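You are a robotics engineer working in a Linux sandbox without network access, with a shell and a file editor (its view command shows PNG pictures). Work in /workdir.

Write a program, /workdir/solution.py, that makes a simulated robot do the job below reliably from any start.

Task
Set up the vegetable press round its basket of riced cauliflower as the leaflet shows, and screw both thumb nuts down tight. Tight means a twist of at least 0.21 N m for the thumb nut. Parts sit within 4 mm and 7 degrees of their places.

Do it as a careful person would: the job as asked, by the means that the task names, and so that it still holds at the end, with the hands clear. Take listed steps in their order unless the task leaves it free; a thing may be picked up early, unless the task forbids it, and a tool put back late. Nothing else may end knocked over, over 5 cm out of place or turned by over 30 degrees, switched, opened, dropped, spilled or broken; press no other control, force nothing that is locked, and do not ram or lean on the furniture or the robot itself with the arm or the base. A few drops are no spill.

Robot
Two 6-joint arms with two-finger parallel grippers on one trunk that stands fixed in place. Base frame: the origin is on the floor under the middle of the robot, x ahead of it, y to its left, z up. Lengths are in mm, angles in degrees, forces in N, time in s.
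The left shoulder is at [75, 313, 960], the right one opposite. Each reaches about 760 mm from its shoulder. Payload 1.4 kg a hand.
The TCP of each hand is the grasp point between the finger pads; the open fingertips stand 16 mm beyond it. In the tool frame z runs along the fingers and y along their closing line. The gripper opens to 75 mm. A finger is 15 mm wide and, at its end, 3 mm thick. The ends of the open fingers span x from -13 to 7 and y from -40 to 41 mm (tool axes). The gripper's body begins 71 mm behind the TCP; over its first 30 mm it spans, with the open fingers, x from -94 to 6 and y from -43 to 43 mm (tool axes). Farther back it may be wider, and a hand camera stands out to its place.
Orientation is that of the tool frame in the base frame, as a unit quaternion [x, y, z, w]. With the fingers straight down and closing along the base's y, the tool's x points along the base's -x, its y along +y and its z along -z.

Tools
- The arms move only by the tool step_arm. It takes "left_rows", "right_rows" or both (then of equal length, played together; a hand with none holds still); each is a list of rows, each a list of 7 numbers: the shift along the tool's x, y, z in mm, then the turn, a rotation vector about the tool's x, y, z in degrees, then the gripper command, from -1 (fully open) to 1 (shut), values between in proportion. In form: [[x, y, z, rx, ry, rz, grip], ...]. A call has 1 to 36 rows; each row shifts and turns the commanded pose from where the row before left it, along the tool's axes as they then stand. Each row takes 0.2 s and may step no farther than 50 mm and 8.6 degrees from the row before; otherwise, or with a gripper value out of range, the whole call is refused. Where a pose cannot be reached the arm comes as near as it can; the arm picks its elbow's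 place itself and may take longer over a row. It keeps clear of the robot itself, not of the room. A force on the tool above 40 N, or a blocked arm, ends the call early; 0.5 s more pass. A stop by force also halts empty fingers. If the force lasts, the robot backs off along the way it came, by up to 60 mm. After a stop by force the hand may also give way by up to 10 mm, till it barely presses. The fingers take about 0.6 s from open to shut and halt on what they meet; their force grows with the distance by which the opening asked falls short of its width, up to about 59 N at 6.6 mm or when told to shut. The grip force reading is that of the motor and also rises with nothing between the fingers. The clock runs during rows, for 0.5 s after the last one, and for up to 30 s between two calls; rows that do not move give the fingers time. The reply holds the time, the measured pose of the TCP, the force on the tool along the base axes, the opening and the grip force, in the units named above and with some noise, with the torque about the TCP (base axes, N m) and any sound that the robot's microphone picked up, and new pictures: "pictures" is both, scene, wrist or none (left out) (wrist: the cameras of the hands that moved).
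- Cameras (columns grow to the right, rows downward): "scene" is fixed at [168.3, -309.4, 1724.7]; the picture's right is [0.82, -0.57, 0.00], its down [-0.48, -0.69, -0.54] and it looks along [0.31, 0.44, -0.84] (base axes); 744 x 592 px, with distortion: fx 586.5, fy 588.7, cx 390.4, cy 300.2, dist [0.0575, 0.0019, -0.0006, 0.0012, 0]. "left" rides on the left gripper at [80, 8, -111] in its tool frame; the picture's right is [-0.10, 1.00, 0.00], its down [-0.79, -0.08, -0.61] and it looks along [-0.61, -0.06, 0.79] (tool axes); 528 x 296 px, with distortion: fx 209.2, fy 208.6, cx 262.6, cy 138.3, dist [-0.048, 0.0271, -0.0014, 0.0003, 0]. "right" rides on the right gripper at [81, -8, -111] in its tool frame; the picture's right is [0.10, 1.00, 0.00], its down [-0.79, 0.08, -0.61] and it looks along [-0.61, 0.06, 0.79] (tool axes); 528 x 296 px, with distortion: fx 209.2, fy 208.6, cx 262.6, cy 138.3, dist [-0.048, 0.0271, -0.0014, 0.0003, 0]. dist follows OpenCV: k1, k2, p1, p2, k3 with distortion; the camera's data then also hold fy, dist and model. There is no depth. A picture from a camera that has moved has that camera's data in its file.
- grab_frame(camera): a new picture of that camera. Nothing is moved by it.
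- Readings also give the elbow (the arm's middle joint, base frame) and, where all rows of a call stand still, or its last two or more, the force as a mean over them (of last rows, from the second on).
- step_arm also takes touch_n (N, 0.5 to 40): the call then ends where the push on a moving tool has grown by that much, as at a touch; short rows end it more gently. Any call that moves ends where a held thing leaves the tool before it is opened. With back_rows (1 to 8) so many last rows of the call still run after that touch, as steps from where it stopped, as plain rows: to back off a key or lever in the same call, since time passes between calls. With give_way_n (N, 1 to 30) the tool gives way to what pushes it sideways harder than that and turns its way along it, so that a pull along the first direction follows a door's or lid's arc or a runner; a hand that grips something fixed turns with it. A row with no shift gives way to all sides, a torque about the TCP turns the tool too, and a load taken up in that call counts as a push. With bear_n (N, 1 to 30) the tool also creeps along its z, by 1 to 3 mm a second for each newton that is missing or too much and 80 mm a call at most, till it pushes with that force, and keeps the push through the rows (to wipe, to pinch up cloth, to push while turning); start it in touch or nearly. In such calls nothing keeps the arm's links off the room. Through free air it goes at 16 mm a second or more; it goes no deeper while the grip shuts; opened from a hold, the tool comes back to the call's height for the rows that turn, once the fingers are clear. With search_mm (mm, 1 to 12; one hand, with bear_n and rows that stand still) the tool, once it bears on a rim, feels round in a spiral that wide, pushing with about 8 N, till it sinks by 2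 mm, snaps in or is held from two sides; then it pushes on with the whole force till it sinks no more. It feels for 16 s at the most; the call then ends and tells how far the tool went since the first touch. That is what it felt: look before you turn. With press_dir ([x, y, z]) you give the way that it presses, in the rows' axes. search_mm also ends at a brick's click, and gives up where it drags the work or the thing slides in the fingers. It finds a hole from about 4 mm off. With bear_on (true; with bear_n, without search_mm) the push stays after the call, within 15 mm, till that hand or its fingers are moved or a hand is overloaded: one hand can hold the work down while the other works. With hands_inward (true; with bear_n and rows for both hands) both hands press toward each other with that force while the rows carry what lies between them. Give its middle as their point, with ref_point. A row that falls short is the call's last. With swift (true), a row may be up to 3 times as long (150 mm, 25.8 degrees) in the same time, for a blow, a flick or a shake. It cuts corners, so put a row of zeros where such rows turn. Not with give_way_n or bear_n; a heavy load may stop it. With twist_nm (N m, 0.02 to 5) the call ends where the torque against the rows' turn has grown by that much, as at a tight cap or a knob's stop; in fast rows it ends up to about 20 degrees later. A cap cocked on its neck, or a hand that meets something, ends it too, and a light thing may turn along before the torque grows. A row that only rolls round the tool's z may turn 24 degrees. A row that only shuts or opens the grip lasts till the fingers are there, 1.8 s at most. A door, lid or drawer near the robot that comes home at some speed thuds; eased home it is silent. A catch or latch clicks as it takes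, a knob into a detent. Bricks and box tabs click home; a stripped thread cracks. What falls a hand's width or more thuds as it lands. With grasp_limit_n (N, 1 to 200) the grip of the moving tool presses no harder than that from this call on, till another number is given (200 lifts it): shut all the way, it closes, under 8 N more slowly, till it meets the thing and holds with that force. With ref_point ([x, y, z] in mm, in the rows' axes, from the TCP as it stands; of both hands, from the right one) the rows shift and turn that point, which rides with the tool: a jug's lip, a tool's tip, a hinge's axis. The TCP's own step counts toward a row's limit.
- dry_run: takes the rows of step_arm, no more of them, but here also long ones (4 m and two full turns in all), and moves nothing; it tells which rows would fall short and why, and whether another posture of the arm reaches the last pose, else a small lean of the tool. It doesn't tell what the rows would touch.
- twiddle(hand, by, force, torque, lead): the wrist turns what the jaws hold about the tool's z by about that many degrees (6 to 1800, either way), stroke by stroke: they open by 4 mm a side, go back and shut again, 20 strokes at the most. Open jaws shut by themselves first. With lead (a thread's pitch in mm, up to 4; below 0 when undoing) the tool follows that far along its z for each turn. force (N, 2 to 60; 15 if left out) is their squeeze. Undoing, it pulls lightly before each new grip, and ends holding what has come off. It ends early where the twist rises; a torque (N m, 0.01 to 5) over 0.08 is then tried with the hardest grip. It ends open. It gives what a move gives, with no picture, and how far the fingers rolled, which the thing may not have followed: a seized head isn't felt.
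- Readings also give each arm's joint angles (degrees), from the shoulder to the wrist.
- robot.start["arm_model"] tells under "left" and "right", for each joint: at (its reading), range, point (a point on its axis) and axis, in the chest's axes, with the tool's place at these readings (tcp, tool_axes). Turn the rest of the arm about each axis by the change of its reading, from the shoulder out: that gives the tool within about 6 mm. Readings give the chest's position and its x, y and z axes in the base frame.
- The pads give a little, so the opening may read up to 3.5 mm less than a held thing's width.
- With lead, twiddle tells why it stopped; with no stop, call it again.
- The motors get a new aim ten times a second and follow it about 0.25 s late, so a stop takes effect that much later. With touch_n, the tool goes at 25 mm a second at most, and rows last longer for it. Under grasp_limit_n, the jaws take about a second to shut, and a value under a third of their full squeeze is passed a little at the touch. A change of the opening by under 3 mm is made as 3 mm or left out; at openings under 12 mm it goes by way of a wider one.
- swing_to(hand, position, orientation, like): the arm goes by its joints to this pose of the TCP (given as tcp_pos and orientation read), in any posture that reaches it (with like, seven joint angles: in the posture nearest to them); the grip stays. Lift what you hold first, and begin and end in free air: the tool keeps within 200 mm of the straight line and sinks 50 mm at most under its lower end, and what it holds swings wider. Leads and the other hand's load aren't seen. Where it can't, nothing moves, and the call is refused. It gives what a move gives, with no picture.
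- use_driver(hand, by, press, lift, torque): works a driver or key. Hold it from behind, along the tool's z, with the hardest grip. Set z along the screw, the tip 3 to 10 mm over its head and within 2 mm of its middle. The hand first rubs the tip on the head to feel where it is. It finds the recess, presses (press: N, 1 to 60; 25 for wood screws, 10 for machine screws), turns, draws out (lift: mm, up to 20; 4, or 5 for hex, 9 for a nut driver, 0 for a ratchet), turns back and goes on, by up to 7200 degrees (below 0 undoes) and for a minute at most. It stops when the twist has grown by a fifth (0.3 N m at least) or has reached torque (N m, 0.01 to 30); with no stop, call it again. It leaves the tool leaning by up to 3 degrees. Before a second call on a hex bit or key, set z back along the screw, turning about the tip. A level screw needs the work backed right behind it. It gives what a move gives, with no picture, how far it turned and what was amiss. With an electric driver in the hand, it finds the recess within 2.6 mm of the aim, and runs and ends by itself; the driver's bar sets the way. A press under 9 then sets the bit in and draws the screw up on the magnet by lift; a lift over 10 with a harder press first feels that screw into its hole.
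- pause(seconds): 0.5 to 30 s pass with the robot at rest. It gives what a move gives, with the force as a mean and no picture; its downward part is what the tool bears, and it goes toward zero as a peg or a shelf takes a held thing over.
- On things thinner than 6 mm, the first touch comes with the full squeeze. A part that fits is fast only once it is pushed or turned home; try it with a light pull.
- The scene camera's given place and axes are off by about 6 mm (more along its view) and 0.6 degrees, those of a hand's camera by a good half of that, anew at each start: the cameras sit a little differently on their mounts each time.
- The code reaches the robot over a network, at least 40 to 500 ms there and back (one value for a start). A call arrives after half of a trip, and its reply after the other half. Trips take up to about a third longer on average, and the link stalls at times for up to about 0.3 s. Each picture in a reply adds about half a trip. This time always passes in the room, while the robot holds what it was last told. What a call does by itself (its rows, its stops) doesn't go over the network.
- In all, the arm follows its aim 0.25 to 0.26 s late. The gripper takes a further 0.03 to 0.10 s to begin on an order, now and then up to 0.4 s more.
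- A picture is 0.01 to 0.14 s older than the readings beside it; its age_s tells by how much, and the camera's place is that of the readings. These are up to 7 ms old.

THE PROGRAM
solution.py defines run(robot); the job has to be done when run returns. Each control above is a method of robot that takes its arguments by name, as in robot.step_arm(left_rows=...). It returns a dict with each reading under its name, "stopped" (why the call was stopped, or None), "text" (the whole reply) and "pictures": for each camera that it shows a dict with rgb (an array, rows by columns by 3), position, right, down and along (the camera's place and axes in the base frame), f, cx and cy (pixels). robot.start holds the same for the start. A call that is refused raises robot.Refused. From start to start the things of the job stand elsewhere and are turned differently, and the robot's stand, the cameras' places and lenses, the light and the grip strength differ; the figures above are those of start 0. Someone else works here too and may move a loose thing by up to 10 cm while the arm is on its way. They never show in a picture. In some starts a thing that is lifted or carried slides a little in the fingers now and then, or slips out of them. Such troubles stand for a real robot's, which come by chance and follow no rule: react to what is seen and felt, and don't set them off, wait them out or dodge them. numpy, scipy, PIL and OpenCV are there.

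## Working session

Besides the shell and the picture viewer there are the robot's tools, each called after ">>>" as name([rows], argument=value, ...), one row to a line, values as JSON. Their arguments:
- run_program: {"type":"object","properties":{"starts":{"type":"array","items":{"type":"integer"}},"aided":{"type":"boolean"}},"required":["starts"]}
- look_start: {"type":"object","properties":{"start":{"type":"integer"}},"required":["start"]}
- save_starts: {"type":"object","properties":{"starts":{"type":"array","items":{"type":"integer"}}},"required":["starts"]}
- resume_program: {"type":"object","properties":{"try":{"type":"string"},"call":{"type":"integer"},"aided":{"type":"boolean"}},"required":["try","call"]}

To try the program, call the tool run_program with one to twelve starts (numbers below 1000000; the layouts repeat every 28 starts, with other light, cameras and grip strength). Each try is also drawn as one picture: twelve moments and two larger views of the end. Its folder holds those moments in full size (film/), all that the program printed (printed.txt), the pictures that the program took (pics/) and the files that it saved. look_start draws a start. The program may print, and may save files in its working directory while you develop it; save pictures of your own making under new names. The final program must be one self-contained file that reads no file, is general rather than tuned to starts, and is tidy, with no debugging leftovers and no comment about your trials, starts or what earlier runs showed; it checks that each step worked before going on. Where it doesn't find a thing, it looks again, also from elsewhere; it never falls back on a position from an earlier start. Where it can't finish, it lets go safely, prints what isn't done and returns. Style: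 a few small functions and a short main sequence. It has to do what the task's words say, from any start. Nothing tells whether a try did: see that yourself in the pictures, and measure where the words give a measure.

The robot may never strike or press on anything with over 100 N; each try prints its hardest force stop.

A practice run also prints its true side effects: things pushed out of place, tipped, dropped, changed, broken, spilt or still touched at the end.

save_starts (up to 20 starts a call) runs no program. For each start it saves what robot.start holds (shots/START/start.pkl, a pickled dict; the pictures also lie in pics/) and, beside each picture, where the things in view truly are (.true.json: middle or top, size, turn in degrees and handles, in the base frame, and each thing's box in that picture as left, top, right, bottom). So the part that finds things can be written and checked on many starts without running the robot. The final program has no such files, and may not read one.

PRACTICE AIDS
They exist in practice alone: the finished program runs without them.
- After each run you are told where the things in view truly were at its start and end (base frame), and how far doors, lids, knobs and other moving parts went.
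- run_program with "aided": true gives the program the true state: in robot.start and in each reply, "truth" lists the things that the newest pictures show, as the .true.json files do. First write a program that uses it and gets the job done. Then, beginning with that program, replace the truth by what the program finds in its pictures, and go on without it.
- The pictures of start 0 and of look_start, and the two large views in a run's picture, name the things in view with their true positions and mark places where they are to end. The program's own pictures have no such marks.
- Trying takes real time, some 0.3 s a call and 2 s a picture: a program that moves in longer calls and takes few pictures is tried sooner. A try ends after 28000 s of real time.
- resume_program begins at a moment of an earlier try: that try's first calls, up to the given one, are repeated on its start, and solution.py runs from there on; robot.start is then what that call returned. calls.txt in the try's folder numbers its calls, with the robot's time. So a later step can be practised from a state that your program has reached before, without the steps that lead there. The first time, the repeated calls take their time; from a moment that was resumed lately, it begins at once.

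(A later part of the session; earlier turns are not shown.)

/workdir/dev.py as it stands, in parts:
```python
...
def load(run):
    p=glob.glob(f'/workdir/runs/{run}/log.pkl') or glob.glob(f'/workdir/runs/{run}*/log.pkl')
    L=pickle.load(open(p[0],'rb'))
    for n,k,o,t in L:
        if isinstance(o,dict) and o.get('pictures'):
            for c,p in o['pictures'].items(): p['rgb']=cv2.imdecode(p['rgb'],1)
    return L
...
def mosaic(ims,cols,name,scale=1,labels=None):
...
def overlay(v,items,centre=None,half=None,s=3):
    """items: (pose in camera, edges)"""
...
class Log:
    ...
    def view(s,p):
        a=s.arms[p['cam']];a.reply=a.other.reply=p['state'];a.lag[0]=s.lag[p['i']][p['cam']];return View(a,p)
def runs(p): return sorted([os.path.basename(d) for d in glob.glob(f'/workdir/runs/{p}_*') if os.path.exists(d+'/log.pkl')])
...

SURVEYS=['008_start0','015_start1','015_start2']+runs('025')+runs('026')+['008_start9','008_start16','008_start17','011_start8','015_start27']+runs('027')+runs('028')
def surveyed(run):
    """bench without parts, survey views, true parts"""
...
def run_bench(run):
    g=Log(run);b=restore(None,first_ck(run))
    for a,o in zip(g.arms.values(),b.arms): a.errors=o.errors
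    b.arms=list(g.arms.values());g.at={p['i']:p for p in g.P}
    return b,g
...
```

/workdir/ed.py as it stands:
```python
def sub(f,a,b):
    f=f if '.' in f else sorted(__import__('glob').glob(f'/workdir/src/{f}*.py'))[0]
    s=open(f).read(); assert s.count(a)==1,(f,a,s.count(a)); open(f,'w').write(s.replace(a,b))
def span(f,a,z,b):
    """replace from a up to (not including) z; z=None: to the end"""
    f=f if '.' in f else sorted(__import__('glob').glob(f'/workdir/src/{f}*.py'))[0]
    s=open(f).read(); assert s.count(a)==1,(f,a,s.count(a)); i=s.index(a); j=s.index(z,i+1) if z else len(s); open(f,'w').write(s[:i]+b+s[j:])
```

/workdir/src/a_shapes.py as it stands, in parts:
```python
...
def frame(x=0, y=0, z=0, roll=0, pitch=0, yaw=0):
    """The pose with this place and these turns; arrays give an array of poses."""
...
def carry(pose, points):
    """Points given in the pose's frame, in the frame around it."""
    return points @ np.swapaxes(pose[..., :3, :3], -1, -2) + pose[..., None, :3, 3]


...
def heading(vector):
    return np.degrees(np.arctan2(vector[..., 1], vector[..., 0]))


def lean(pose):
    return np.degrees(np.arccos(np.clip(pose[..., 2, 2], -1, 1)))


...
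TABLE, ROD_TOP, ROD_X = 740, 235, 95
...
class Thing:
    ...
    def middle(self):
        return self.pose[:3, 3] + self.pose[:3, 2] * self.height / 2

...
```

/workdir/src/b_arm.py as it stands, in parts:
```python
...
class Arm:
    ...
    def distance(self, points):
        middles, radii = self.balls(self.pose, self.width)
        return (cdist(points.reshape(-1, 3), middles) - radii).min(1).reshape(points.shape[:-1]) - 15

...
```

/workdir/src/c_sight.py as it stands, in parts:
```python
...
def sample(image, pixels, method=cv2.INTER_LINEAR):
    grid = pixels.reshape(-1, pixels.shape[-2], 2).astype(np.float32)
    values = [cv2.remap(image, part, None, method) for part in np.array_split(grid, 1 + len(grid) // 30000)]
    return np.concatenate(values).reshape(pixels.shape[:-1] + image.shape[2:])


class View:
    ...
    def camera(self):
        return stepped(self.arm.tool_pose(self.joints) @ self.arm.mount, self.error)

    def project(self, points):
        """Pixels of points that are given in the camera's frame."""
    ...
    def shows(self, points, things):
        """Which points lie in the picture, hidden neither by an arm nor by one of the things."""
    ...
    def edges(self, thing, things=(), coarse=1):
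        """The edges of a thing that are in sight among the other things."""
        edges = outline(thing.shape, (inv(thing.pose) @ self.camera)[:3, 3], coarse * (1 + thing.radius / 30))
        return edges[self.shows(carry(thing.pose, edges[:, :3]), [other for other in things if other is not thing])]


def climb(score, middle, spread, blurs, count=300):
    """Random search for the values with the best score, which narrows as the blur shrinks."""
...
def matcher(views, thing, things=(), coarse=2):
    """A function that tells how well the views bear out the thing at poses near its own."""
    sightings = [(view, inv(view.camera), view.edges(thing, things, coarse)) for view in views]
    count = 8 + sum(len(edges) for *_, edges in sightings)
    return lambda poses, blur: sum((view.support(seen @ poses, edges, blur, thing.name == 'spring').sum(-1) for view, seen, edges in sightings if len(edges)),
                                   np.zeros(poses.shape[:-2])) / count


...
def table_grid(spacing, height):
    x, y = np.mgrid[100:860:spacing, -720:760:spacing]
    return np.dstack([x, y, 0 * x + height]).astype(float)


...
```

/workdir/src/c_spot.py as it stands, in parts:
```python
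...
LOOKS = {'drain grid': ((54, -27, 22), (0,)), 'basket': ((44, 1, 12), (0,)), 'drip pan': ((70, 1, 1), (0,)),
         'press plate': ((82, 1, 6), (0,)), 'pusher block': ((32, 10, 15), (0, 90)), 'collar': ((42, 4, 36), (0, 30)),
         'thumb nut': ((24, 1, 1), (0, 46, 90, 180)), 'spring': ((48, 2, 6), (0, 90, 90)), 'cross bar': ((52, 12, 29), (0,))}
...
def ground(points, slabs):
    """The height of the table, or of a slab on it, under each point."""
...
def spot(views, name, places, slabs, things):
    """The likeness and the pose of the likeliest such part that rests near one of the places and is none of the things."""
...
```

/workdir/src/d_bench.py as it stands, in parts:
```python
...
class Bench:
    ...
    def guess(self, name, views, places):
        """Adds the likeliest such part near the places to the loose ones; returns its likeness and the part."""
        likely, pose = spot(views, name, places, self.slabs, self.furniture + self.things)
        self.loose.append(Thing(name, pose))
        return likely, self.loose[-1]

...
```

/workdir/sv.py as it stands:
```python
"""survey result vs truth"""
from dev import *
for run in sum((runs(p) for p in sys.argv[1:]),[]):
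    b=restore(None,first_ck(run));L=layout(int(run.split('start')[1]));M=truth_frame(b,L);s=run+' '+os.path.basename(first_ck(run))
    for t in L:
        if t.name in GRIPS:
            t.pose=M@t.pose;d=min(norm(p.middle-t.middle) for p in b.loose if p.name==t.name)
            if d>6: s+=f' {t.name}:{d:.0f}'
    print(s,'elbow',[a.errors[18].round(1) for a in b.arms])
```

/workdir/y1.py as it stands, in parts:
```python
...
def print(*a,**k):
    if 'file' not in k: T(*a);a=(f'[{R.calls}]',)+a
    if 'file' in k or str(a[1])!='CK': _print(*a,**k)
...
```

>>> run_program(starts=[196,201,203,209,211,214,215,216,218,219,221,223])

```text
start 196: the program ran to its end; ended at 246 s after 108 calls; force stops 0; side effects: none; picture: runs/031_start196/film.png
truly, at the start (base frame, mm): press base middle [419.0, 266.0, 857.0], turned -178.0 degrees; drip pan middle [541.0, 580.0, 760.0], turned -84.0 degrees; drain grid middle [330.0, 568.0, 760.0], turned 170.0 degrees; press basket middle [657.0, -51.0, 785.0], turned 66.0 degrees; press plate middle [466.0, -72.0, 765.0], turned -84.0 degrees; pusher block middle [349.0, 434.0, 778.0], turned 94.0 degrees; cross bar middle [545.0, -213.0, 756.0], turned -150.0 degrees; spring middle [631.0, 459.0, 766.0], turned 106.0 degrees; spring collar middle [542.0, 427.0, 752.0], turned -12.0 degrees; spring middle [655.0, 66.0, 766.0], turned 79.0 degrees; spring collar middle [531.0, 70.0, 750.0], turned -5.0 degrees; thumb nut middle [449.0, 414.0, 758.0], turned -84.0 degrees; thumb nut middle [376.0, 60.0, 754.0], turned 141.0 degrees; parts board middle [531.0, -70.0, 751.0], turned -84.0 degrees
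truly, at the end (base frame, mm): press base middle [419.0, 266.0, 857.0], turned -178.0 degrees; drip pan middle [541.0, 580.0, 760.0], turned -84.0 degrees; drain grid middle [330.0, 568.0, 760.0], turned 170.0 degrees; press basket middle [657.0, -51.0, 785.0], turned 66.0 degrees; press plate middle [466.0, -72.0, 765.0], turned -84.0 degrees; pusher block middle [349.0, 434.0, 778.0], turned 94.0 degrees; cross bar middle [545.0, -213.0, 756.0], turned -150.0 degrees; spring middle [631.0, 459.0, 766.0], turned 106.0 degrees; spring collar middle [542.0, 427.0, 752.0], turned -12.0 degrees; spring middle [655.0, 66.0, 766.0], turned 79.0 degrees; spring collar middle [531.0, 70.0, 750.0], turned -5.0 degrees; thumb nut middle [449.0, 414.0, 758.0], turned -84.0 degrees; thumb nut middle [376.0, 60.0, 754.0], turned 141.0 degrees; parts board middle [531.0, -70.0, 751.0], turned -84.0 degrees
CK 72 survey

start 201: the program ran to its end; ended at 302 s after 115 calls; force stops 0; side effects: none; picture: runs/031_start201/film.png
truly, at the start (base frame, mm): press base middle [362.0, -33.0, 857.0], turned -94.0 degrees; drip pan middle [447.0, 318.0, 760.0], turned -92.0 degrees; drain grid middle [251.0, 399.0, 760.0], turned -36.0 degrees; press basket middle [577.0, -295.0, 777.0], turned 143.0 degrees; press plate middle [274.0, -315.0, 765.0], turned -92.0 degrees; pusher block middle [416.0, 188.0, 778.0], turned -26.0 degrees; cross bar middle [294.0, -445.0, 757.0], turned 9.0 degrees; spring middle [478.0, 208.0, 766.0], turned 79.0 degrees; spring collar middle [432.0, 120.0, 749.0], turned 68.0 degrees; spring middle [428.0, -233.0, 766.0], turned 44.0 degrees; spring collar middle [277.0, -199.0, 752.0], turned 122.0 degrees; thumb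 nut middle [330.0, 168.0, 758.0], turned -92.0 degrees; thumb nut middle [213.0, -158.0, 756.0], turned -176.0 degrees; parts board middle [364.0, 267.0, 751.0], turned -92.0 degrees; parts board middle [339.0, -323.0, 751.0], turned -92.0 degrees; press leaflet middle [644.0, 305.0, 873.0], turned -93.0 degrees
truly, at the end (base frame, mm): press base middle [362.0, -33.0, 857.0], turned -94.0 degrees; drip pan middle [447.0, 318.0, 760.0], turned -92.0 degrees; drain grid middle [251.0, 399.0, 760.0], turned -36.0 degrees; press basket middle [577.0, -295.0, 777.0], turned 143.0 degrees; press plate middle [274.0, -315.0, 765.0], turned -92.0 degrees; pusher block middle [416.0, 188.0, 778.0], turned -26.0 degrees; cross bar middle [294.0, -445.0, 757.0], turned 9.0 degrees; spring middle [478.0, 208.0, 766.0], turned 79.0 degrees; spring collar middle [432.0, 120.0, 749.0], turned 68.0 degrees; spring middle [428.0, -233.0, 766.0], turned 44.0 degrees; spring collar middle [277.0, -199.0, 752.0], turned 122.0 degrees; thumb nut middle [330.0, 168.0, 758.0], turned -92.0 degrees; thumb nut middle [213.0, -158.0, 756.0], turned -176.0 degrees; parts board middle [339.0, -323.0, 751.0], turned -92.0 degrees; parts board middle [364.0, 267.0, 751.0], turned -92.0 degrees; press leaflet middle [644.0, 305.0, 873.0], turned -93.0 degrees
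CK 77 survey

start 203: the program ran to its end; ended at 303 s after 132 calls; force stops 0; side effects: none; picture: runs/031_start203/film.png
truly, at the start (base frame, mm): press base middle [404.0, 186.0, 857.0], turned 28.0 degrees; drip pan middle [431.0, 552.0, 760.0], turned -84.0 degrees; drain grid middle [230.0, 567.0, 760.0], turned -50.0 degrees; press basket middle [613.0, -77.0, 782.0], turned -77.0 degrees; press plate middle [363.0, -96.0, 765.0], turned -86.0 degrees; pusher block middle [281.0, 405.0, 778.0], turned -158.0 degrees; cross bar middle [391.0, -251.0, 755.0], turned 31.0 degrees; spring middle [536.0, 427.0, 758.0], turned 64.0 degrees; spring collar middle [202.0, 371.0, 749.0], turned 92.0 degrees; spring middle [531.0, -142.0, 766.0], turned -65.0 degrees; spring collar middle [438.0, 17.0, 752.0], turned -44.0 degrees; thumb nut middle [393.0, 330.0, 756.0], turned 0.0 degrees; thumb nut middle [310.0, -8.0, 758.0], turned -139.0 degrees; parts board middle [357.0, 489.0, 751.0], turned -84.0 degrees; parts board middle [428.0, -96.0, 751.0], turned -86.0 degrees; press leaflet middle [662.0, 520.0, 873.0], turned -84.0 degrees
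truly, at the end (base frame, mm): press base middle [404.0, 186.0, 857.0], turned 28.0 degrees; drip pan middle [431.0, 552.0, 760.0], turned -84.0 degrees; drain grid middle [230.0, 567.0, 760.0], turned -50.0 degrees; press basket middle [613.0, -77.0, 782.0], turned -77.0 degrees; press plate middle [363.0, -96.0, 765.0], turned -86.0 degrees; pusher block middle [281.0, 405.0, 778.0], turned -158.0 degrees; cross bar middle [391.0, -251.0, 755.0], turned 31.0 degrees; spring middle [536.0, 427.0, 758.0], turned 64.0 degrees; spring collar middle [202.0, 371.0, 749.0], turned 92.0 degrees; spring middle [531.0, -142.0, 766.0], turned -65.0 degrees; spring collar middle [438.0, 17.0, 752.0], turned -44.0 degrees; thumb nut middle [393.0, 330.0, 756.0], turned 0.0 degrees; thumb nut middle [310.0, -8.0, 758.0], turned -139.0 degrees; parts board middle [357.0, 489.0, 751.0], turned -84.0 degrees; press leaflet middle [662.0, 520.0, 873.0], turned -84.0 degrees; parts board middle [428.0, -96.0, 751.0], turned -86.0 degrees
CK 96 survey

start 209: the program ran to its end; ended at 266 s after 107 calls; force stops 0; side effects: none; picture: runs/031_start209/film.png
truly, at the start (base frame, mm): press base middle [426.0, 58.0, 857.0], turned -167.0 degrees; drip pan middle [505.0, 391.0, 760.0], turned -92.0 degrees; drain grid middle [298.0, 484.0, 760.0], turned 87.0 degrees; press basket middle [543.0, -263.0, 785.0], turned -1.0 degrees; press plate middle [332.0, -242.0, 765.0], turned -92.0 degrees; pusher block middle [294.0, 323.0, 778.0], turned -170.0 degrees; cross bar middle [418.0, -408.0, 754.0], turned 6.0 degrees; spring middle [503.0, 268.0, 766.0], turned 51.0 degrees; spring collar middle [468.0, 218.0, 752.0], turned 105.0 degrees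; spring middle [589.0, -173.0, 748.0], turned -88.0 degrees; spring collar middle [257.0, -114.0, 752.0], turned -36.0 degrees; thumb nut middle [388.0, 241.0, 758.0], turned -92.0 degrees; thumb nut middle [405.0, -100.0, 754.0], turned 132.0 degrees; parts board middle [397.0, -249.0, 751.0], turned -92.0 degrees; parts board middle [422.0, 340.0, 751.0], turned -92.0 degrees; press leaflet middle [717.0, 355.0, 873.0], turned -90.0 degrees
truly, at the end (base frame, mm): press base middle [426.0, 58.0, 857.0], turned -167.0 degrees; drip pan middle [505.0, 391.0, 760.0], turned -92.0 degrees; drain grid middle [298.0, 484.0, 760.0], turned 87.0 degrees; press basket middle [543.0, -263.0, 785.0], turned -1.0 degrees; press plate middle [332.0, -242.0, 765.0], turned -92.0 degrees; pusher block middle [294.0, 323.0, 778.0], turned -170.0 degrees; cross bar middle [418.0, -408.0, 754.0], turned 6.0 degrees; spring middle [503.0, 268.0, 766.0], turned 51.0 degrees; spring collar middle [468.0, 218.0, 752.0], turned 105.0 degrees; spring middle [589.0, -173.0, 748.0], turned -88.0 degrees; spring collar middle [257.0, -114.0, 752.0], turned -36.0 degrees; thumb nut middle [388.0, 241.0, 758.0], turned -92.0 degrees; thumb nut middle [405.0, -100.0, 754.0], turned 132.0 degrees; parts board middle [397.0, -249.0, 751.0], turned -92.0 degrees; parts board middle [422.0, 340.0, 751.0], turned -92.0 degrees
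CK 71 survey

start 211: the program ran to its end; ended at 284 s after 114 calls; force stops 0; side effects: none; picture: runs/031_start211/film.png
truly, at the start (base frame, mm): press base middle [316.0, 175.0, 857.0], turned -1.0 degrees; drip pan middle [453.0, 538.0, 760.0], turned -88.0 degrees; drain grid middle [254.0, 551.0, 760.0], turned 94.0 degrees; press basket middle [575.0, -124.0, 782.0], turned -166.0 degrees; press plate middle [325.0, -119.0, 765.0], turned -89.0 degrees; pusher block middle [233.0, 390.0, 778.0], turned -25.0 degrees; cross bar middle [392.0, -222.0, 757.0], turned 1.0 degrees; spring middle [481.0, 406.0, 766.0], turned 149.0 degrees; spring collar middle [414.0, 353.0, 752.0], turned -180.0 degrees; spring middle [573.0, -9.0, 748.0], turned 95.0 degrees; spring collar middle [330.0, 16.0, 750.0], turned -140.0 degrees; thumb nut middle [366.0, 358.0, 758.0], turned -168.0 degrees; thumb nut middle [234.0, -7.0, 758.0], turned 61.0 degrees; parts board middle [390.0, -122.0, 751.0], turned -89.0 degrees; parts board middle [374.0, 481.0, 751.0], turned -88.0 degrees; press leaflet middle [684.0, 448.0, 873.0], turned -89.0 degrees
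truly, at the end (base frame, mm): press base middle [316.0, 175.0, 857.0], turned -1.0 degrees; drip pan middle [453.0, 538.0, 760.0], turned -88.0 degrees; drain grid middle [254.0, 551.0, 760.0], turned 94.0 degrees; press basket middle [575.0, -124.0, 782.0], turned -166.0 degrees; press plate middle [325.0, -119.0, 765.0], turned -89.0 degrees; pusher block middle [233.0, 390.0, 778.0], turned -25.0 degrees; cross bar middle [392.0, -222.0, 757.0], turned 1.0 degrees; spring middle [481.0, 406.0, 766.0], turned 149.0 degrees; spring collar middle [414.0, 353.0, 752.0], turned -180.0 degrees; spring middle [573.0, -9.0, 748.0], turned 95.0 degrees; spring collar middle [330.0, 16.0, 750.0], turned -140.0 degrees; thumb nut middle [366.0, 358.0, 758.0], turned -168.0 degrees; thumb nut middle [234.0, -7.0, 758.0], turned 61.0 degrees; parts board middle [390.0, -122.0, 751.0], turned -89.0 degrees; parts board middle [374.0, 481.0, 751.0], turned -88.0 degrees
CK 76 survey

start 214: the program ran to its end; ended at 484 s after 190 calls; force stops 0; side effects: none; picture: runs/031_start214/film.png
truly, at the start (base frame, mm): press base middle [457.0, 143.0, 857.0], turned -89.0 degrees; drip pan middle [508.0, 493.0, 760.0], turned -89.0 degrees; drain grid middle [323.0, 529.0, 760.0], turned 22.0 degrees; press basket middle [643.0, -66.0, 777.0], turned 39.0 degrees; press plate middle [370.0, -148.0, 765.0], turned -89.0 degrees; pusher block middle [325.0, 407.0, 778.0], turned 130.0 degrees; cross bar middle [596.0, -321.0, 749.0], turned 30.0 degrees; spring middle [561.0, 276.0, 748.0], turned -88.0 degrees; spring collar middle [489.0, 294.0, 749.0], turned 159.0 degrees; spring middle [565.0, -162.0, 766.0], turned -105.0 degrees;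 spring collar middle [459.0, -27.0, 752.0], turned 149.0 degrees; thumb nut middle [406.0, 282.0, 756.0], turned 1.0 degrees; thumb nut middle [409.0, -25.0, 758.0], turned -177.0 degrees; parts board middle [435.0, -153.0, 751.0], turned -89.0 degrees; parts board middle [429.0, 437.0, 751.0], turned -89.0 degrees
truly, at the end (base frame, mm): press base middle [457.0, 143.0, 857.0], turned -89.0 degrees; drip pan middle [508.0, 493.0, 760.0], turned -89.0 degrees; drain grid middle [323.0, 529.0, 760.0], turned 22.0 degrees; press basket middle [643.0, -66.0, 777.0], turned 39.0 degrees; press plate middle [370.0, -148.0, 765.0], turned -89.0 degrees; pusher block middle [325.0, 407.0, 778.0], turned 130.0 degrees; cross bar middle [596.0, -321.0, 749.0], turned 30.0 degrees; spring middle [561.0, 276.0, 748.0], turned -88.0 degrees; spring collar middle [489.0, 294.0, 749.0], turned 159.0 degrees; spring middle [565.0, -162.0, 766.0], turned -105.0 degrees; spring collar middle [459.0, -27.0, 752.0], turned 149.0 degrees; thumb nut middle [406.0, 282.0, 756.0], turned 1.0 degrees; thumb nut middle [409.0, -25.0, 758.0], turned -177.0 degrees; parts board middle [429.0, 437.0, 751.0], turned -89.0 degrees; press leaflet middle [727.0, 464.0, 873.0], turned -89.0 degrees; parts board middle [435.0, -153.0, 751.0], turned -89.0 degrees
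CK 136 survey

start 215: the program ran to its end; ended at 331 s after 123 calls; force stops 0; side effects: none; picture: runs/031_start215/film.png
truly, at the start (base frame, mm): press base middle [441.0, 68.0, 857.0], turned 4.0 degrees; drip pan middle [498.0, 437.0, 760.0], turned -87.0 degrees; drain grid middle [306.0, 436.0, 760.0], turned -26.0 degrees; press basket middle [601.0, -185.0, 785.0], turned 12.0 degrees; press plate middle [401.0, -215.0, 765.0], turned -84.0 degrees; pusher block middle [316.0, 278.0, 778.0], turned -87.0 degrees; cross bar middle [407.0, -348.0, 757.0], turned 168.0 degrees; spring middle [566.0, 223.0, 748.0], turned -167.0 degrees; spring collar middle [427.0, 237.0, 749.0], turned 177.0 degrees; spring middle [578.0, -71.0, 766.0], turned 27.0 degrees; spring collar middle [459.0, -113.0, 752.0], turned 10.0 degrees; thumb nut middle [379.0, 258.0, 758.0], turned -50.0 degrees; thumb nut middle [395.0, -75.0, 754.0], turned 88.0 degrees; parts board middle [421.0, 378.0, 751.0], turned -87.0 degrees; parts board middle [466.0, -213.0, 751.0], turned -84.0 degrees
truly, at the end (base frame, mm): press base middle [441.0, 68.0, 857.0], turned 4.0 degrees; drip pan middle [498.0, 437.0, 760.0], turned -87.0 degrees; drain grid middle [306.0, 436.0, 760.0], turned -26.0 degrees; press basket middle [601.0, -185.0, 785.0], turned 12.0 degrees; press plate middle [401.0, -215.0, 765.0], turned -84.0 degrees; pusher block middle [316.0, 278.0, 778.0], turned -87.0 degrees; cross bar middle [407.0, -348.0, 757.0], turned 168.0 degrees; spring middle [566.0, 223.0, 748.0], turned -167.0 degrees; spring collar middle [427.0, 237.0, 749.0], turned 177.0 degrees; spring middle [578.0, -71.0, 766.0], turned 27.0 degrees; spring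 collar middle [459.0, -113.0, 752.0], turned 10.0 degrees; thumb nut middle [379.0, 258.0, 758.0], turned -50.0 degrees; thumb nut middle [395.0, -75.0, 754.0], turned 88.0 degrees; parts board middle [466.0, -213.0, 751.0], turned -84.0 degrees; parts board middle [421.0, 378.0, 751.0], turned -87.0 degrees
CK 67 survey

start 216: the program ran to its end; ended at 276 s after 107 calls; force stops 0; side effects: none; picture: runs/031_start216/film.png
truly, at the start (base frame, mm): press base middle [350.0, 100.0, 857.0], turned -153.0 degrees; drip pan middle [441.0, 448.0, 760.0], turned -90.0 degrees; drain grid middle [276.0, 448.0, 760.0], turned -90.0 degrees; press basket middle [625.0, -139.0, 777.0], turned -177.0 degrees; press plate middle [295.0, -192.0, 765.0], turned -90.0 degrees; pusher block middle [241.0, 334.0, 778.0], turned -39.0 degrees; cross bar middle [359.0, -297.0, 757.0], turned 0.0 degrees; spring middle [447.0, 304.0, 766.0], turned -125.0 degrees; spring collar middle [406.0, 293.0, 752.0], turned -90.0 degrees; spring middle [545.0, -60.0, 748.0], turned -168.0 degrees; spring collar middle [316.0, -53.0, 749.0], turned 96.0 degrees; thumb nut middle [244.0, 270.0, 758.0], turned 177.0 degrees; thumb nut middle [242.0, -92.0, 758.0], turned 103.0 degrees; parts board middle [360.0, -197.0, 751.0], turned -90.0 degrees; parts board middle [361.0, 393.0, 751.0], turned -90.0 degrees
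truly, at the end (base frame, mm): press base middle [350.0, 100.0, 857.0], turned -153.0 degrees; drip pan middle [441.0, 448.0, 760.0], turned -90.0 degrees; drain grid middle [276.0, 448.0, 760.0], turned -90.0 degrees; press basket middle [625.0, -139.0, 777.0], turned -177.0 degrees; press plate middle [295.0, -192.0, 765.0], turned -90.0 degrees; pusher block middle [241.0, 334.0, 778.0], turned -39.0 degrees; cross bar middle [359.0, -297.0, 757.0], turned 0.0 degrees; spring middle [447.0, 304.0, 766.0], turned -125.0 degrees; spring collar middle [406.0, 293.0, 752.0], turned -90.0 degrees; spring middle [545.0, -60.0, 748.0], turned -168.0 degrees; spring collar middle [316.0, -53.0, 749.0], turned 96.0 degrees; thumb nut middle [244.0, 270.0, 758.0], turned 177.0 degrees; thumb nut middle [242.0, -92.0, 758.0], turned 103.0 degrees; parts board middle [360.0, -197.0, 751.0], turned -90.0 degrees; parts board middle [361.0, 393.0, 751.0], turned -90.0 degrees
CK 71 survey

start 218: the program crashed; ended at 38 s after 22 calls; force stops 0; side effects: none; picture: runs/031_start218/film.png
truly, at the start (base frame, mm): press base middle [376.0, 152.0, 857.0], turned -87.0 degrees; drip pan middle [413.0, 510.0, 760.0], turned -85.0 degrees; drain grid middle [249.0, 495.0, 760.0], turned -85.0 degrees; press basket middle [537.0, -92.0, 785.0], turned -147.0 degrees; press plate middle [327.0, -141.0, 765.0], turned -85.0 degrees; pusher block middle [238.0, 343.0, 778.0], turned -85.0 degrees; cross bar middle [445.0, -239.0, 757.0], turned -163.0 degrees; spring middle [453.0, 303.0, 748.0], turned -177.0 degrees; spring collar middle [392.0, 353.0, 752.0], turned -85.0 degrees; spring middle [524.0, 36.0, 758.0], turned 106.0 degrees;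 spring collar middle [428.0, -36.0, 752.0], turned -85.0 degrees; thumb nut middle [174.0, 322.0, 754.0], turned 5.0 degrees; thumb nut middle [247.0, -32.0, 758.0], turned -24.0 degrees; parts board middle [392.0, -140.0, 751.0], turned -85.0 degrees; parts board middle [338.0, 448.0, 751.0], turned -85.0 degrees
truly, at the end (base frame, mm): press base middle [376.0, 152.0, 857.0], turned -87.0 degrees; drip pan middle [413.0, 510.0, 760.0], turned -85.0 degrees; drain grid middle [249.0, 495.0, 760.0], turned -85.0 degrees; press basket middle [537.0, -92.0, 785.0], turned -147.0 degrees; press plate middle [327.0, -141.0, 765.0], turned -85.0 degrees; pusher block middle [238.0, 343.0, 778.0], turned -85.0 degrees; cross bar middle [445.0, -239.0, 757.0], turned -163.0 degrees; spring middle [453.0, 303.0, 748.0], turned -177.0 degrees; spring collar middle [392.0, 353.0, 752.0], turned -85.0 degrees; spring middle [524.0, 36.0, 758.0], turned 106.0 degrees; spring collar middle [428.0, -36.0, 752.0], turned -85.0 degrees; thumb nut middle [247.0, -32.0, 758.0], turned -24.0 degrees; parts board middle [338.0, 448.0, 751.0], turned -85.0 degrees; parts board middle [392.0, -140.0, 751.0], turned -85.0 degrees
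Traceback (most recent call last):
  File "solution.py", line 1476, in run
    try: main(r)
         ~~~~^^^
  File "solution.py", line 1508, in main
    b=Bench(r);b.survey();checkpoint(b,'survey');L=layout(which(b));M=truth_frame(b,L);n=0
               ~~~~~~~~^^
  File "solution.py", line 970, in survey
    self.find_furniture(views)
    ~~~~~~~~~~~~~~~~~~~^^^^^^^
  File "solution.py", line 947, in find_furniture
    board = coloured_slab(views, 'board', lambda grid, a, b: (a < -1) & (a + .6 * b < 6) & (side * grid[..., 1] > side * self.base.pose[1, 3]),
  File "solution.py", line 668, in coloured_slab
    raise Failed(f'the {name} is not to be seen')
<run_path>.Failed: the board is not to be seen

start 219: the program did not end by itself; ended at 150 s after 63 calls; force stops 0; side effects: none; picture: runs/031_start219/film.png
truly, at the start (base frame, mm): press base middle [466.0, 148.0, 857.0], turned -176.0 degrees; drip pan middle [585.0, 457.0, 760.0], turned -94.0 degrees; drain grid middle [374.0, 452.0, 760.0], turned -107.0 degrees; press basket middle [551.0, -182.0, 785.0], turned -94.0 degrees; press plate middle [401.0, -173.0, 765.0], turned -94.0 degrees; pusher block middle [356.0, 323.0, 778.0], turned 69.0 degrees; cross bar middle [473.0, -295.0, 757.0], turned 170.0 degrees; spring middle [597.0, 329.0, 766.0], turned -166.0 degrees; spring collar middle [541.0, 305.0, 752.0], turned -94.0 degrees; spring middle [670.0, -241.0, 758.0], turned -31.0 degrees; spring collar middle [517.0, -84.0, 752.0], turned -94.0 degrees; thumb nut middle [453.0, 303.0, 758.0], turned 108.0 degrees; thumb nut middle [348.0, -17.0, 756.0], turned -3.0 degrees; parts board middle [465.0, -182.0, 751.0], turned -94.0 degrees; parts board middle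 [502.0, 407.0, 751.0], turned -94.0 degrees
truly, at the end (base frame, mm): press base middle [466.0, 148.0, 857.0], turned -176.0 degrees; drip pan middle [585.0, 457.0, 760.0], turned -94.0 degrees; drain grid middle [374.0, 452.0, 760.0], turned -107.0 degrees; press basket middle [551.0, -182.0, 785.0], turned -94.0 degrees; press plate middle [401.0, -173.0, 765.0], turned -94.0 degrees; pusher block middle [356.0, 323.0, 778.0], turned 69.0 degrees; cross bar middle [473.0, -295.0, 757.0], turned 170.0 degrees; spring middle [597.0, 329.0, 766.0], turned -166.0 degrees; spring collar middle [541.0, 305.0, 752.0], turned -94.0 degrees; spring middle [670.0, -241.0, 758.0], turned -31.0 degrees; spring collar middle [517.0, -84.0, 752.0], turned -94.0 degrees; thumb nut middle [453.0, 303.0, 758.0], turned 108.0 degrees; thumb nut middle [348.0, -17.0, 756.0], turned -3.0 degrees; parts board middle [465.0, -182.0, 751.0], turned -94.0 degrees; parts board middle [502.0, 407.0, 751.0], turned -94.0 degrees

start 221: the program ran to its end; ended at 236 s after 104 calls; force stops 0; side effects: none; picture: runs/031_start221/film.png
truly, at the start (base frame, mm): press base middle [433.0, 54.0, 857.0], turned -94.0 degrees; drip pan middle [531.0, 410.0, 760.0], turned -96.0 degrees; drain grid middle [353.0, 511.0, 760.0], turned 18.0 degrees; press basket middle [495.0, -237.0, 785.0], turned -122.0 degrees; press plate middle [318.0, -211.0, 765.0], turned -96.0 degrees; pusher block middle [306.0, 372.0, 778.0], turned -87.0 degrees; cross bar middle [331.0, -361.0, 756.0], turned 162.0 degrees; spring middle [616.0, 284.0, 748.0], turned -5.0 degrees; spring collar middle [494.0, 257.0, 752.0], turned 118.0 degrees; spring middle [580.0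, -112.0, 758.0], turned 27.0 degrees; spring collar middle [302.0, -85.0, 752.0], turned -63.0 degrees; thumb nut middle [400.0, 223.0, 754.0], turned -28.0 degrees; thumb nut middle [247.0, -106.0, 758.0], turned 74.0 degrees; parts board middle [382.0, -223.0, 751.0], turned -96.0 degrees; parts board middle [445.0, 364.0, 751.0], turned -96.0 degrees
truly, at the end (base frame, mm): press base middle [433.0, 54.0, 857.0], turned -94.0 degrees; drip pan middle [531.0, 410.0, 760.0], turned -96.0 degrees; drain grid middle [353.0, 511.0, 760.0], turned 18.0 degrees; press basket middle [495.0, -237.0, 785.0], turned -122.0 degrees; press plate middle [318.0, -211.0, 765.0], turned -96.0 degrees; pusher block middle [306.0, 372.0, 778.0], turned -87.0 degrees; cross bar middle [331.0, -361.0, 756.0], turned 162.0 degrees; spring middle [616.0, 284.0, 748.0], turned -5.0 degrees; spring collar middle [494.0, 257.0, 752.0], turned 118.0 degrees; spring middle [580.0, -112.0, 758.0], turned 27.0 degrees; spring collar middle [302.0, -85.0, 752.0], turned -63.0 degrees; thumb nut middle [400.0, 223.0, 754.0], turned -28.0 degrees; thumb nut middle [247.0, -106.0, 758.0], turned 74.0 degrees; parts board middle [445.0, 364.0, 751.0], turned -96.0 degrees; parts board middle [382.0, -223.0, 751.0], turned -96.0 degrees; press leaflet middle [739.0, 311.0, 873.0], turned -98.0 degrees
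CK 68 survey

start 223: the program ran to its end; ended at 262 s after 104 calls; force stops 0; side effects: none; picture: runs/031_start223/film.png
truly, at the start (base frame, mm): press base middle [402.0, 58.0, 857.0], turned -85.0 degrees; drip pan middle [451.0, 418.0, 760.0], turned -87.0 degrees; drain grid middle [256.0, 501.0, 759.0], turned -122.0 degrees; press basket middle [562.0, -211.0, 785.0], turned 117.0 degrees; press plate middle [344.0, -229.0, 765.0], turned -87.0 degrees; pusher block middle [259.0, 352.0, 778.0], turned -35.0 degrees; cross bar middle [439.0, -328.0, 757.0], turned 4.0 degrees; spring middle [533.0, 288.0, 766.0], turned 67.0 degrees; spring collar middle [425.0, 261.0, 752.0], turned -87.0 degrees; spring middle [518.0, -124.0, 766.0], turned -87.0 degrees; spring collar middle [248.0, -94.0, 749.0], turned -65.0 degrees; thumb nut middle [252.0, 198.0, 754.0], turned -15.0 degrees; thumb nut middle [319.0, -135.0, 758.0], turned -69.0 degrees; parts board middle [410.0, -230.0, 751.0], turned -87.0 degrees; parts board middle [375.0, 359.0, 751.0], turned -87.0 degrees; press leaflet middle [672.0, 368.0, 873.0], turned -85.0 degrees
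truly, at the end (base frame, mm): press base middle [402.0, 58.0, 857.0], turned -85.0 degrees; drip pan middle [451.0, 418.0, 760.0], turned -87.0 degrees; drain grid middle [256.0, 501.0, 759.0], turned -122.0 degrees; press basket middle [562.0, -211.0, 785.0], turned 117.0 degrees; press plate middle [344.0, -229.0, 765.0], turned -87.0 degrees; pusher block middle [259.0, 352.0, 778.0], turned -35.0 degrees; cross bar middle [439.0, -328.0, 757.0], turned 4.0 degrees; spring middle [533.0, 288.0, 766.0], turned 67.0 degrees; spring collar middle [425.0, 261.0, 752.0], turned -87.0 degrees; spring middle [518.0, -124.0, 766.0], turned -87.0 degrees; spring collar middle [248.0, -94.0, 749.0], turned -65.0 degrees; thumb nut middle [252.0, 198.0, 754.0], turned -15.0 degrees; thumb nut middle [319.0, -135.0, 758.0], turned -69.0 degrees; parts board middle [375.0, 359.0, 751.0], turned -87.0 degrees; parts board middle [410.0, -230.0, 751.0], turned -87.0 degrees; press leaflet middle [672.0, 368.0, 873.0], turned -85.0 degrees
CK 67 survey
```

```bash
cd /workdir; ls runs/031_start219; cat runs/031_start219/printed.txt; tail -2 runs/031_start219/calls.txt | cut -c1-200; free -m; cat /sys/fs/cgroup/memory.events /sys/fs/cgroup/memory.max /sys/fs/cgroup/memory.peak 2>/dev/null; dmesg 2>/dev/null | tail -3; python3 sv.py 031_start{196,201,203,209,211,214,215,216,221,223} 2>&1 | tail -1; sed -i 's/for run in sum((runs(p) for p in sys.argv\[1:\]),\[\]):/for run in [r for p in sys.argv[1:] for r in runs(p) if glob.glob(f"runs\/{r}\/ck")]:/; s/\[a.errors\[18\].round(1) for a in b.arms\]/*[a.errors[18].round(1) for a in b.arms]/' sv.py; python3 sv.py 031; python3 - <<'E'
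from dev import *
g=Log('031_start218');mosaic([p['rgb'] for p in g.P],3,'a',.9)
E
```

```text
calls.txt
film
film.png
pics
printed.txt
solution.py
62 148.1 s step_arm
63 149.2 s step_arm
               total        used        free      shared  buff/cache   available
Mem:            3984         355        3525          13         327        3629
Swap:              0           0           0
031_start196 72.pkl elbow 0.3 -0.2
031_start201 77.pkl elbow 0.1 -0.4
031_start203 96.pkl collar:375 elbow 0.2 -0.2
031_start209 71.pkl elbow 0.1 0.9
031_start211 76.pkl elbow 1.0 -0.2
031_start214 136.pkl thumb nut:289 elbow 0.2 -0.1
031_start215 67.pkl elbow -0.1 -0.1
031_start216 71.pkl elbow -0.2 0.4
031_start221 68.pkl elbow 2.1 -0.1
031_start223 67.pkl elbow 0.0 1.0
```

View /workdir/v/a.png

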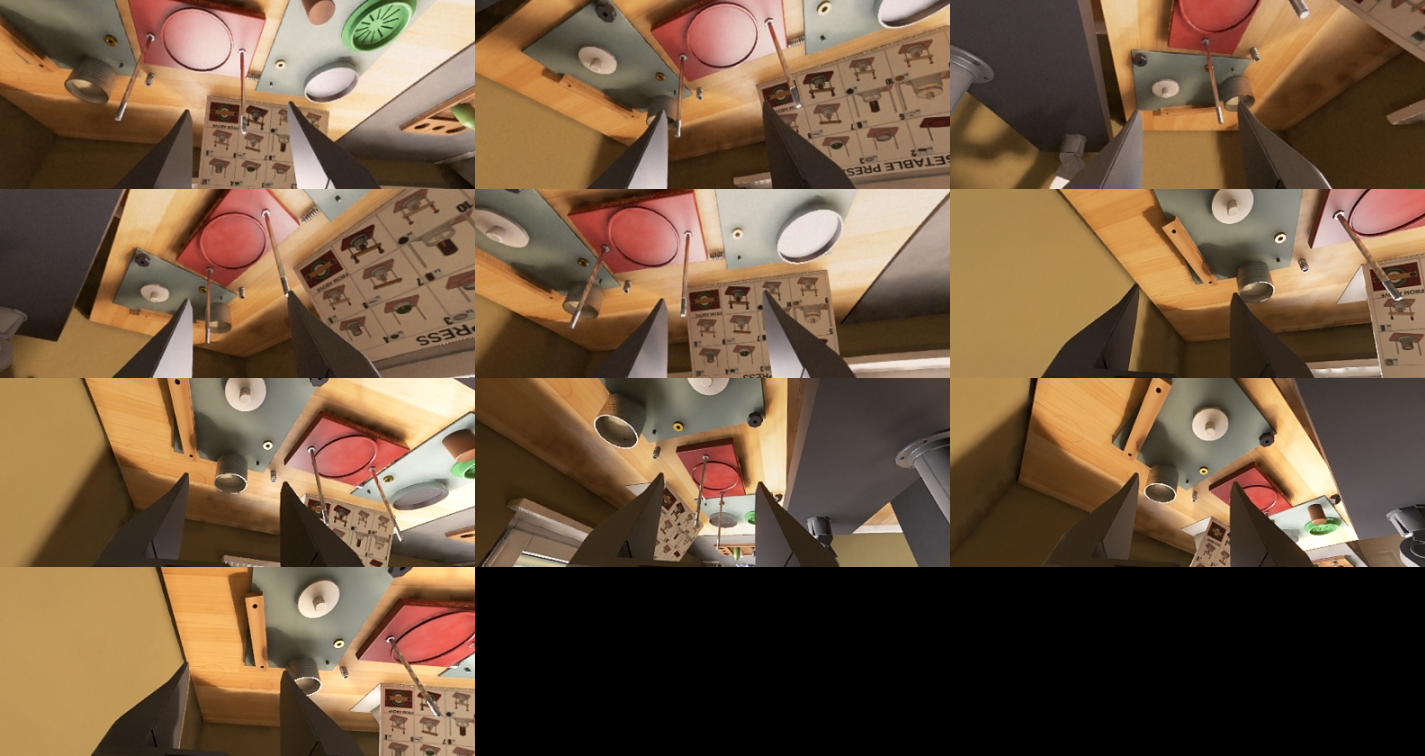

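```bash
cd /workdir && python3 - <<'E'
from ed import *
sub('dev.py',"+runs('027')+runs('028')\n","+runs('027')+runs('028')+runs('029')[2:]+[r for r in runs('031') if '218' not in r]\n")
E
cat > w1.py <<'E'
from dev import *
out={}
for run in SURVEYS[int(sys.argv[1])::2]:
    b,V,T=surveyed(run);R={}
    def med(v,pts,things):
        s=v.shows(pts,things)
        return np.median(sample(v.picture['rgb'].astype(np.float32),v.project(carry(inv(v.camera),pts[s]))[None])[0],0) if s.sum()>min(20,len(pts)/2) else np.full(3,np.nan)
    g=table_grid(12,TABLE).reshape(-1,3);g[:,2]=ground(g,b.slabs);near=np.min([s.distance(g) for s in b.slabs],0)<60
    rows=[]
    for v in V:
        m=cv2.erode(1-v.clear,np.ones((13,13)))>0;m[:20]=0;m[:,:20]=0;m[:,-20:]=0;m[-8:]=0
        row=[np.median(v.picture['rgb'][:204][m],0)]+[med(v,g[k]+[0,0,.3],T+b.furniture+[b.base]) for k in((g[:,2]>741)&(g[:,2]<750),g[:,2]>760,(g[:,2]<741)&near)]
        rows.append(row)
    out[run]=(np.array(rows),[v.arm.side for v in V])
pickle.dump(out,open(f'/tmp/w{sys.argv[1]}.pkl','wb'))
E
(python3 w1.py 0 & python3 w1.py 1; wait) 2>&1 | tail -3; cat > w2.py <<'E'
from dev import *
import warnings;warnings.simplefilter('ignore')
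O={**pickle.load(open('/tmp/w0.pkl','rb')),**pickle.load(open('/tmp/w1.pkl','rb'))}
ch=lambda c:np.stack([np.log(c[...,0]/c[...,1]),np.log(c[...,2]/c[...,1]),np.log(c[...,1]/128)],-1)
M=np.array([[np.nanmedian(ch(R[np.array(S)==s]),0) for s in(1,-1)] for R,S in O.values()])
np.set_printoptions(precision=3)
print('mean (finger,board,base,table)\n',np.nanmean(M,(0,1)).T,'\nstd over cameras\n',np.nanstd(M,(0,1)).T,'\nleft-right std\n',np.nanstd(M[:,0]-M[:,1],0).T)
print('within camera\n',np.nanmean([[np.nanstd(ch(R[np.array(S)==s]),0) for s in(1,-1)] for R,S in O.values()],(0,1)).T)
for k,n in enumerate(['finger','board','base','table']): print('rel to',n,np.nanstd(M-M[:,:,k:k+1],(0,1)).T.ravel())
print(np.nanmin(M[:,:,1],(0,1)),np.nanmax(M[:,:,1],(0,1)))
E
python3 w2.py; cat > m1.py <<'E'
from dev import *
import resource
b,V,T=surveyed('031_start201');print(resource.getrusage(0).ru_maxrss>>10)
for n in LOOKS:
    t=time.time();b.guess(n,V,b.places);print(n,resource.getrusage(0).ru_maxrss>>10,round(time.time()-t,1),end='; ')
E
python3 m1.py
```

```text
mean (finger,board,base,table)
 [[ 0.146 -0.063  0.674  0.219]
 [-0.16  -0.073 -0.073 -0.385]
 [-0.997  0.129 -0.385  0.247]] 
std over cameras
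 [[0.049 0.034 0.188 0.042]
 [0.064 0.039 0.053 0.052]
 [0.174 0.149 0.285 0.128]] 
left-right std
 [[0.054 0.039 0.224 0.035]
 [0.046 0.025 0.047 0.037]
 [0.15  0.164 0.288 0.124]]
within camera
 [[0.051 0.013 0.203 0.038]
 [0.083 0.017 0.041 0.049]
 [0.253 0.136 0.286 0.122]]
rel to finger [0.    0.028 0.191 0.052 0.    0.05  0.06  0.061 0.    0.193 0.36  0.187]
rel to board [0.028 0.    0.186 0.034 0.05  0.    0.033 0.028 0.193 0.    0.244 0.078]
rel to base [0.191 0.186 0.    0.179 0.06  0.033 0.    0.035 0.36  0.244 0.    0.254]
rel to table [0.052 0.034 0.179 0.    0.061 0.028 0.035 0.    0.187 0.078 0.254 0.   ]
[-0.142 -0.154 -0.26 ] [0.006 0.032 0.43 ]
234
drain grid 408 3.3; basket 408 3.0; drip pan 458 3.7; press plate 458 3.1; pusher block 458 3.3; collar 458 3.2; thumb nut 458 5.3; spring 458 4.0; cross bar 593 7.6; 
```

```bash
cd /workdir && cat >> dev.py <<'E'
def crop(v,c,r=30,size=110,items=()):
    q=carry(inv(v.camera),c[None]);half=int(r*209/q[0,2])+1
    return overlay(v,[(inv(v.camera)@t.pose,v.edges(t,(),2)) for t in items],v.project(q)[0],half,size/2/half)
E
python3 - <<'E'
from dev import *
ims=[];labs=[]
for run,name in(('031_start203','collar'),('031_start214','thumb nut')):
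    b,V,T=surveyed(run);t=[t for t in T if t.name==name and t.raw['tilt']>5][0];S=[v for v in V if v.shows(t.middle[None],b.things+b.furniture)[0]]
    for v in S[:7]: ims.append(crop(v,t.middle));labs.append(int(norm(v.camera[:3,3]-t.middle)))
    print(len(S),spot(V,name,t.middle+np.random.normal(0,4,(300,3)),b.slabs,b.things)[0])
    b,g=run_bench(run);F=[p for p in b.loose if p.name==name][1];print(F.middle,lean(F.pose))
    W=[g.view(p) for p in g.P[30:]]
    for c in (F,t):
      for v in [v for v in W if norm(v.camera[:3,3]-c.middle)<260 and v.shows(c.middle[None],[])[0]][-3:]: ims.append(crop(v,c.middle,items=[F]));labs.append('F' if c is F else 'T')
    while len(ims)%13: ims.append(0*ims[0]);labs.append('')
mosaic(ims,13,'a',1,labs)
E
```

```text
9 0.37168970050133865
[582.88 353.7  751.49] 55.383502138873205
15 0.3623640598738501
[117.34 353.92 753.01] 38.69863187313228
```

View /workdir/v/a.png

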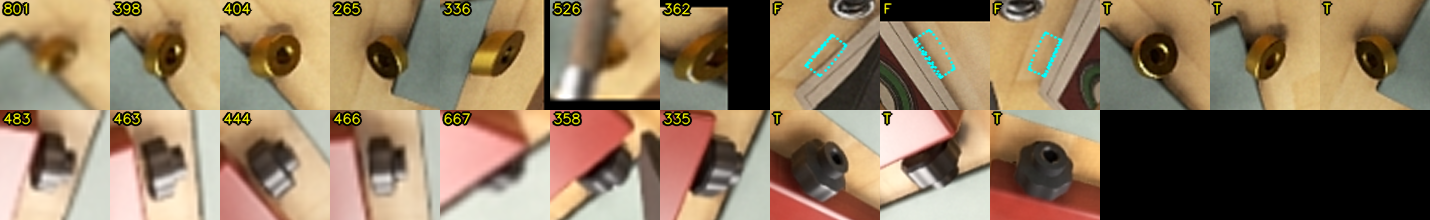

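```bash
cd /workdir && cp -r src src_old && cat > b0.py <<'E'
"""true poses per survey (tilt heading by search with the true lean) -> lab/RUN.pkl"""
from dev import *
os.makedirs('lab',exist_ok=True)
for run in SURVEYS[int(sys.argv[1])::2]:
    b,V,T=surveyed(run);W=[]
    if run>'027':
        _,g=run_bench(run);W=[g.view(p) for p in g.P[30:]] if run[:3] in('029','031') else []
    out=[];s=run
    for t in T:
        c=t.middle;tilt=t.raw['tilt'];S=sorted([v for v in V+W if v.shows(c[None]+[0,0,0],[x for x in b.things+b.furniture+T if x is not t])[0]],key=lambda v:norm(v.camera[:3,3]-c))[:9]
        if not S: out.append((t.name,t.pose,0,tilt));continue
        def best(P,n):
            t.pose=P;m=matcher(S,t,b.things+T);f=lambda x:frame(*c)@frame(*x[...,:3].T,yaw=x[...,3])@frame(*-c)@P
            x=climb(lambda x,bl:m(f(x),bl)-.003*((x/[4,4,2,15])**2).sum(1),np.zeros(4),[4,4,1.5,3 if t.name=='cross bar' else 10],n,120);t.pose=f(x);return matcher(S,t,b.things+T)(t.pose,1),t.pose
        if tilt>3:
            C=[best(frame(*c,yaw=y,pitch=tilt)@frame(yaw=t.raw['yaw']-y,z=-t.height/2),(2,2,1)) for y in range(0,360,30)];P=max(C,key=lambda x:x[0])[1]
        else: P=t.pose
        m,P=best(P,(3,2,1,1,1));out.append((t.name,P,m,tilt))
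        if tilt>15: s+=f' {t.name[-3:]}{tilt}:{heading(P[:,2]):.0f}({t.raw["yaw"]:.0f}) {m:.2f}'
    pickle.dump(out,open(f'lab/{run}.pkl','wb'))
    if s!=run: print(int(run.split('start')[1])%28,s,flush=True)
E
time (python3 b0.py 0 >o0.txt & python3 b0.py 1 >o1.txt; wait); sort -n o0.txt o1.txt
```

```text
0 008_start0 lar33:96(-5) 0.47 nut46:81(141) 0.46
0 031_start196 lar33:95(-5) 0.63 nut46:88(141) 0.49
1 015_start1 lar34:98(90) 0.45
1 027_start1 lar34:99(90) 0.45
3 025_start143 nut90:-94(-126) 0.41
4 025_start144 lar33:-92(57) 0.49
4 027_start4 lar33:-89(57) 0.44
5 026_start173 lar25:-123(68) 0.44 nut90:93(-176) 0.42
5 029_start5 lar25:-96(68) 0.44 nut90:95(-176) 0.44
5 031_start201 lar25:-92(68) 0.49 nut90:93(-176) 0.43
7 025_start147 lar27:-176(92) 0.39 nut90:-90(0) 0.41
7 029_start7 lar27:-177(92) 0.39 nut90:-93(0) 0.40
7 031_start203 lar27:-176(92) 0.44 nut90:-90(0) 0.35
9 008_start9 lar29:88(-121) 0.39
12 025_start152 lar20:146(115) 0.49
13 025_start153 ing90:-0(-88) 0.35 nut46:40(132) 0.47
13 031_start209 ing90:1(-88) 0.31 nut46:41(132) 0.36
15 025_start155 ing90:6(95) 0.42 lar38:94(-140) 0.49
15 028_start15 ing90:-176(95) 0.40 lar38:121(-140) 0.52
15 031_start211 ing90:-175(95) 0.39 lar38:92(-140) 0.62
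17 008_start17 nut46:-101(-9) 0.39
18 025_start158 ing90:94(-88) 0.34 lar23:-115(159) 0.43 nut90:-88(1) 0.28
18 028_start18 ing90:84(-88) 0.15 lar23:-101(159) 0.43 nut90:-87(1) 0.31
18 031_start214 ing90:-86(-88) 0.31 lar23:-88(159) 0.41 nut90:-88(1) 0.38
19 026_start159 ing90:103(-167) 0.38 lar28:-94(177) 0.55 nut46:96(88) 0.46
19 031_start215 ing90:103(-167) 0.42 lar28:-89(177) 0.54 nut46:97(88) 0.41
20 026_start160 ing90:-168(-168) 0.36 lar25:96(96) 0.53
20 031_start216 ing90:-168(-168) 0.32 lar25:94(96) 0.52
22 026_start162 ing90:-87(-177) 0.31 nut46:-175(5) 0.38
23 026_start163 nut90:88(-3) 0.32
24 026_start164 nut90:98(-170) 0.32
24 028_start24 nut90:98(-170) 0.32
25 026_start165 ing90:174(-5) 0.33 nut47:-92(-28) 0.38
25 028_start25 ing90:-10(-5) 0.25 nut47:-84(-28) 0.41
25 031_start221 ing90:171(-5) 0.39 nut47:-85(-28) 0.41
27 015_start27 lar22:93(-65) 0.43 nut46:-104(-15) 0.46
27 031_start223 lar22:96(-65) 0.52 nut46:-105(-15) 0.39
real	1m38.487s
user	2m57.538s
sys	0m1.739s
```

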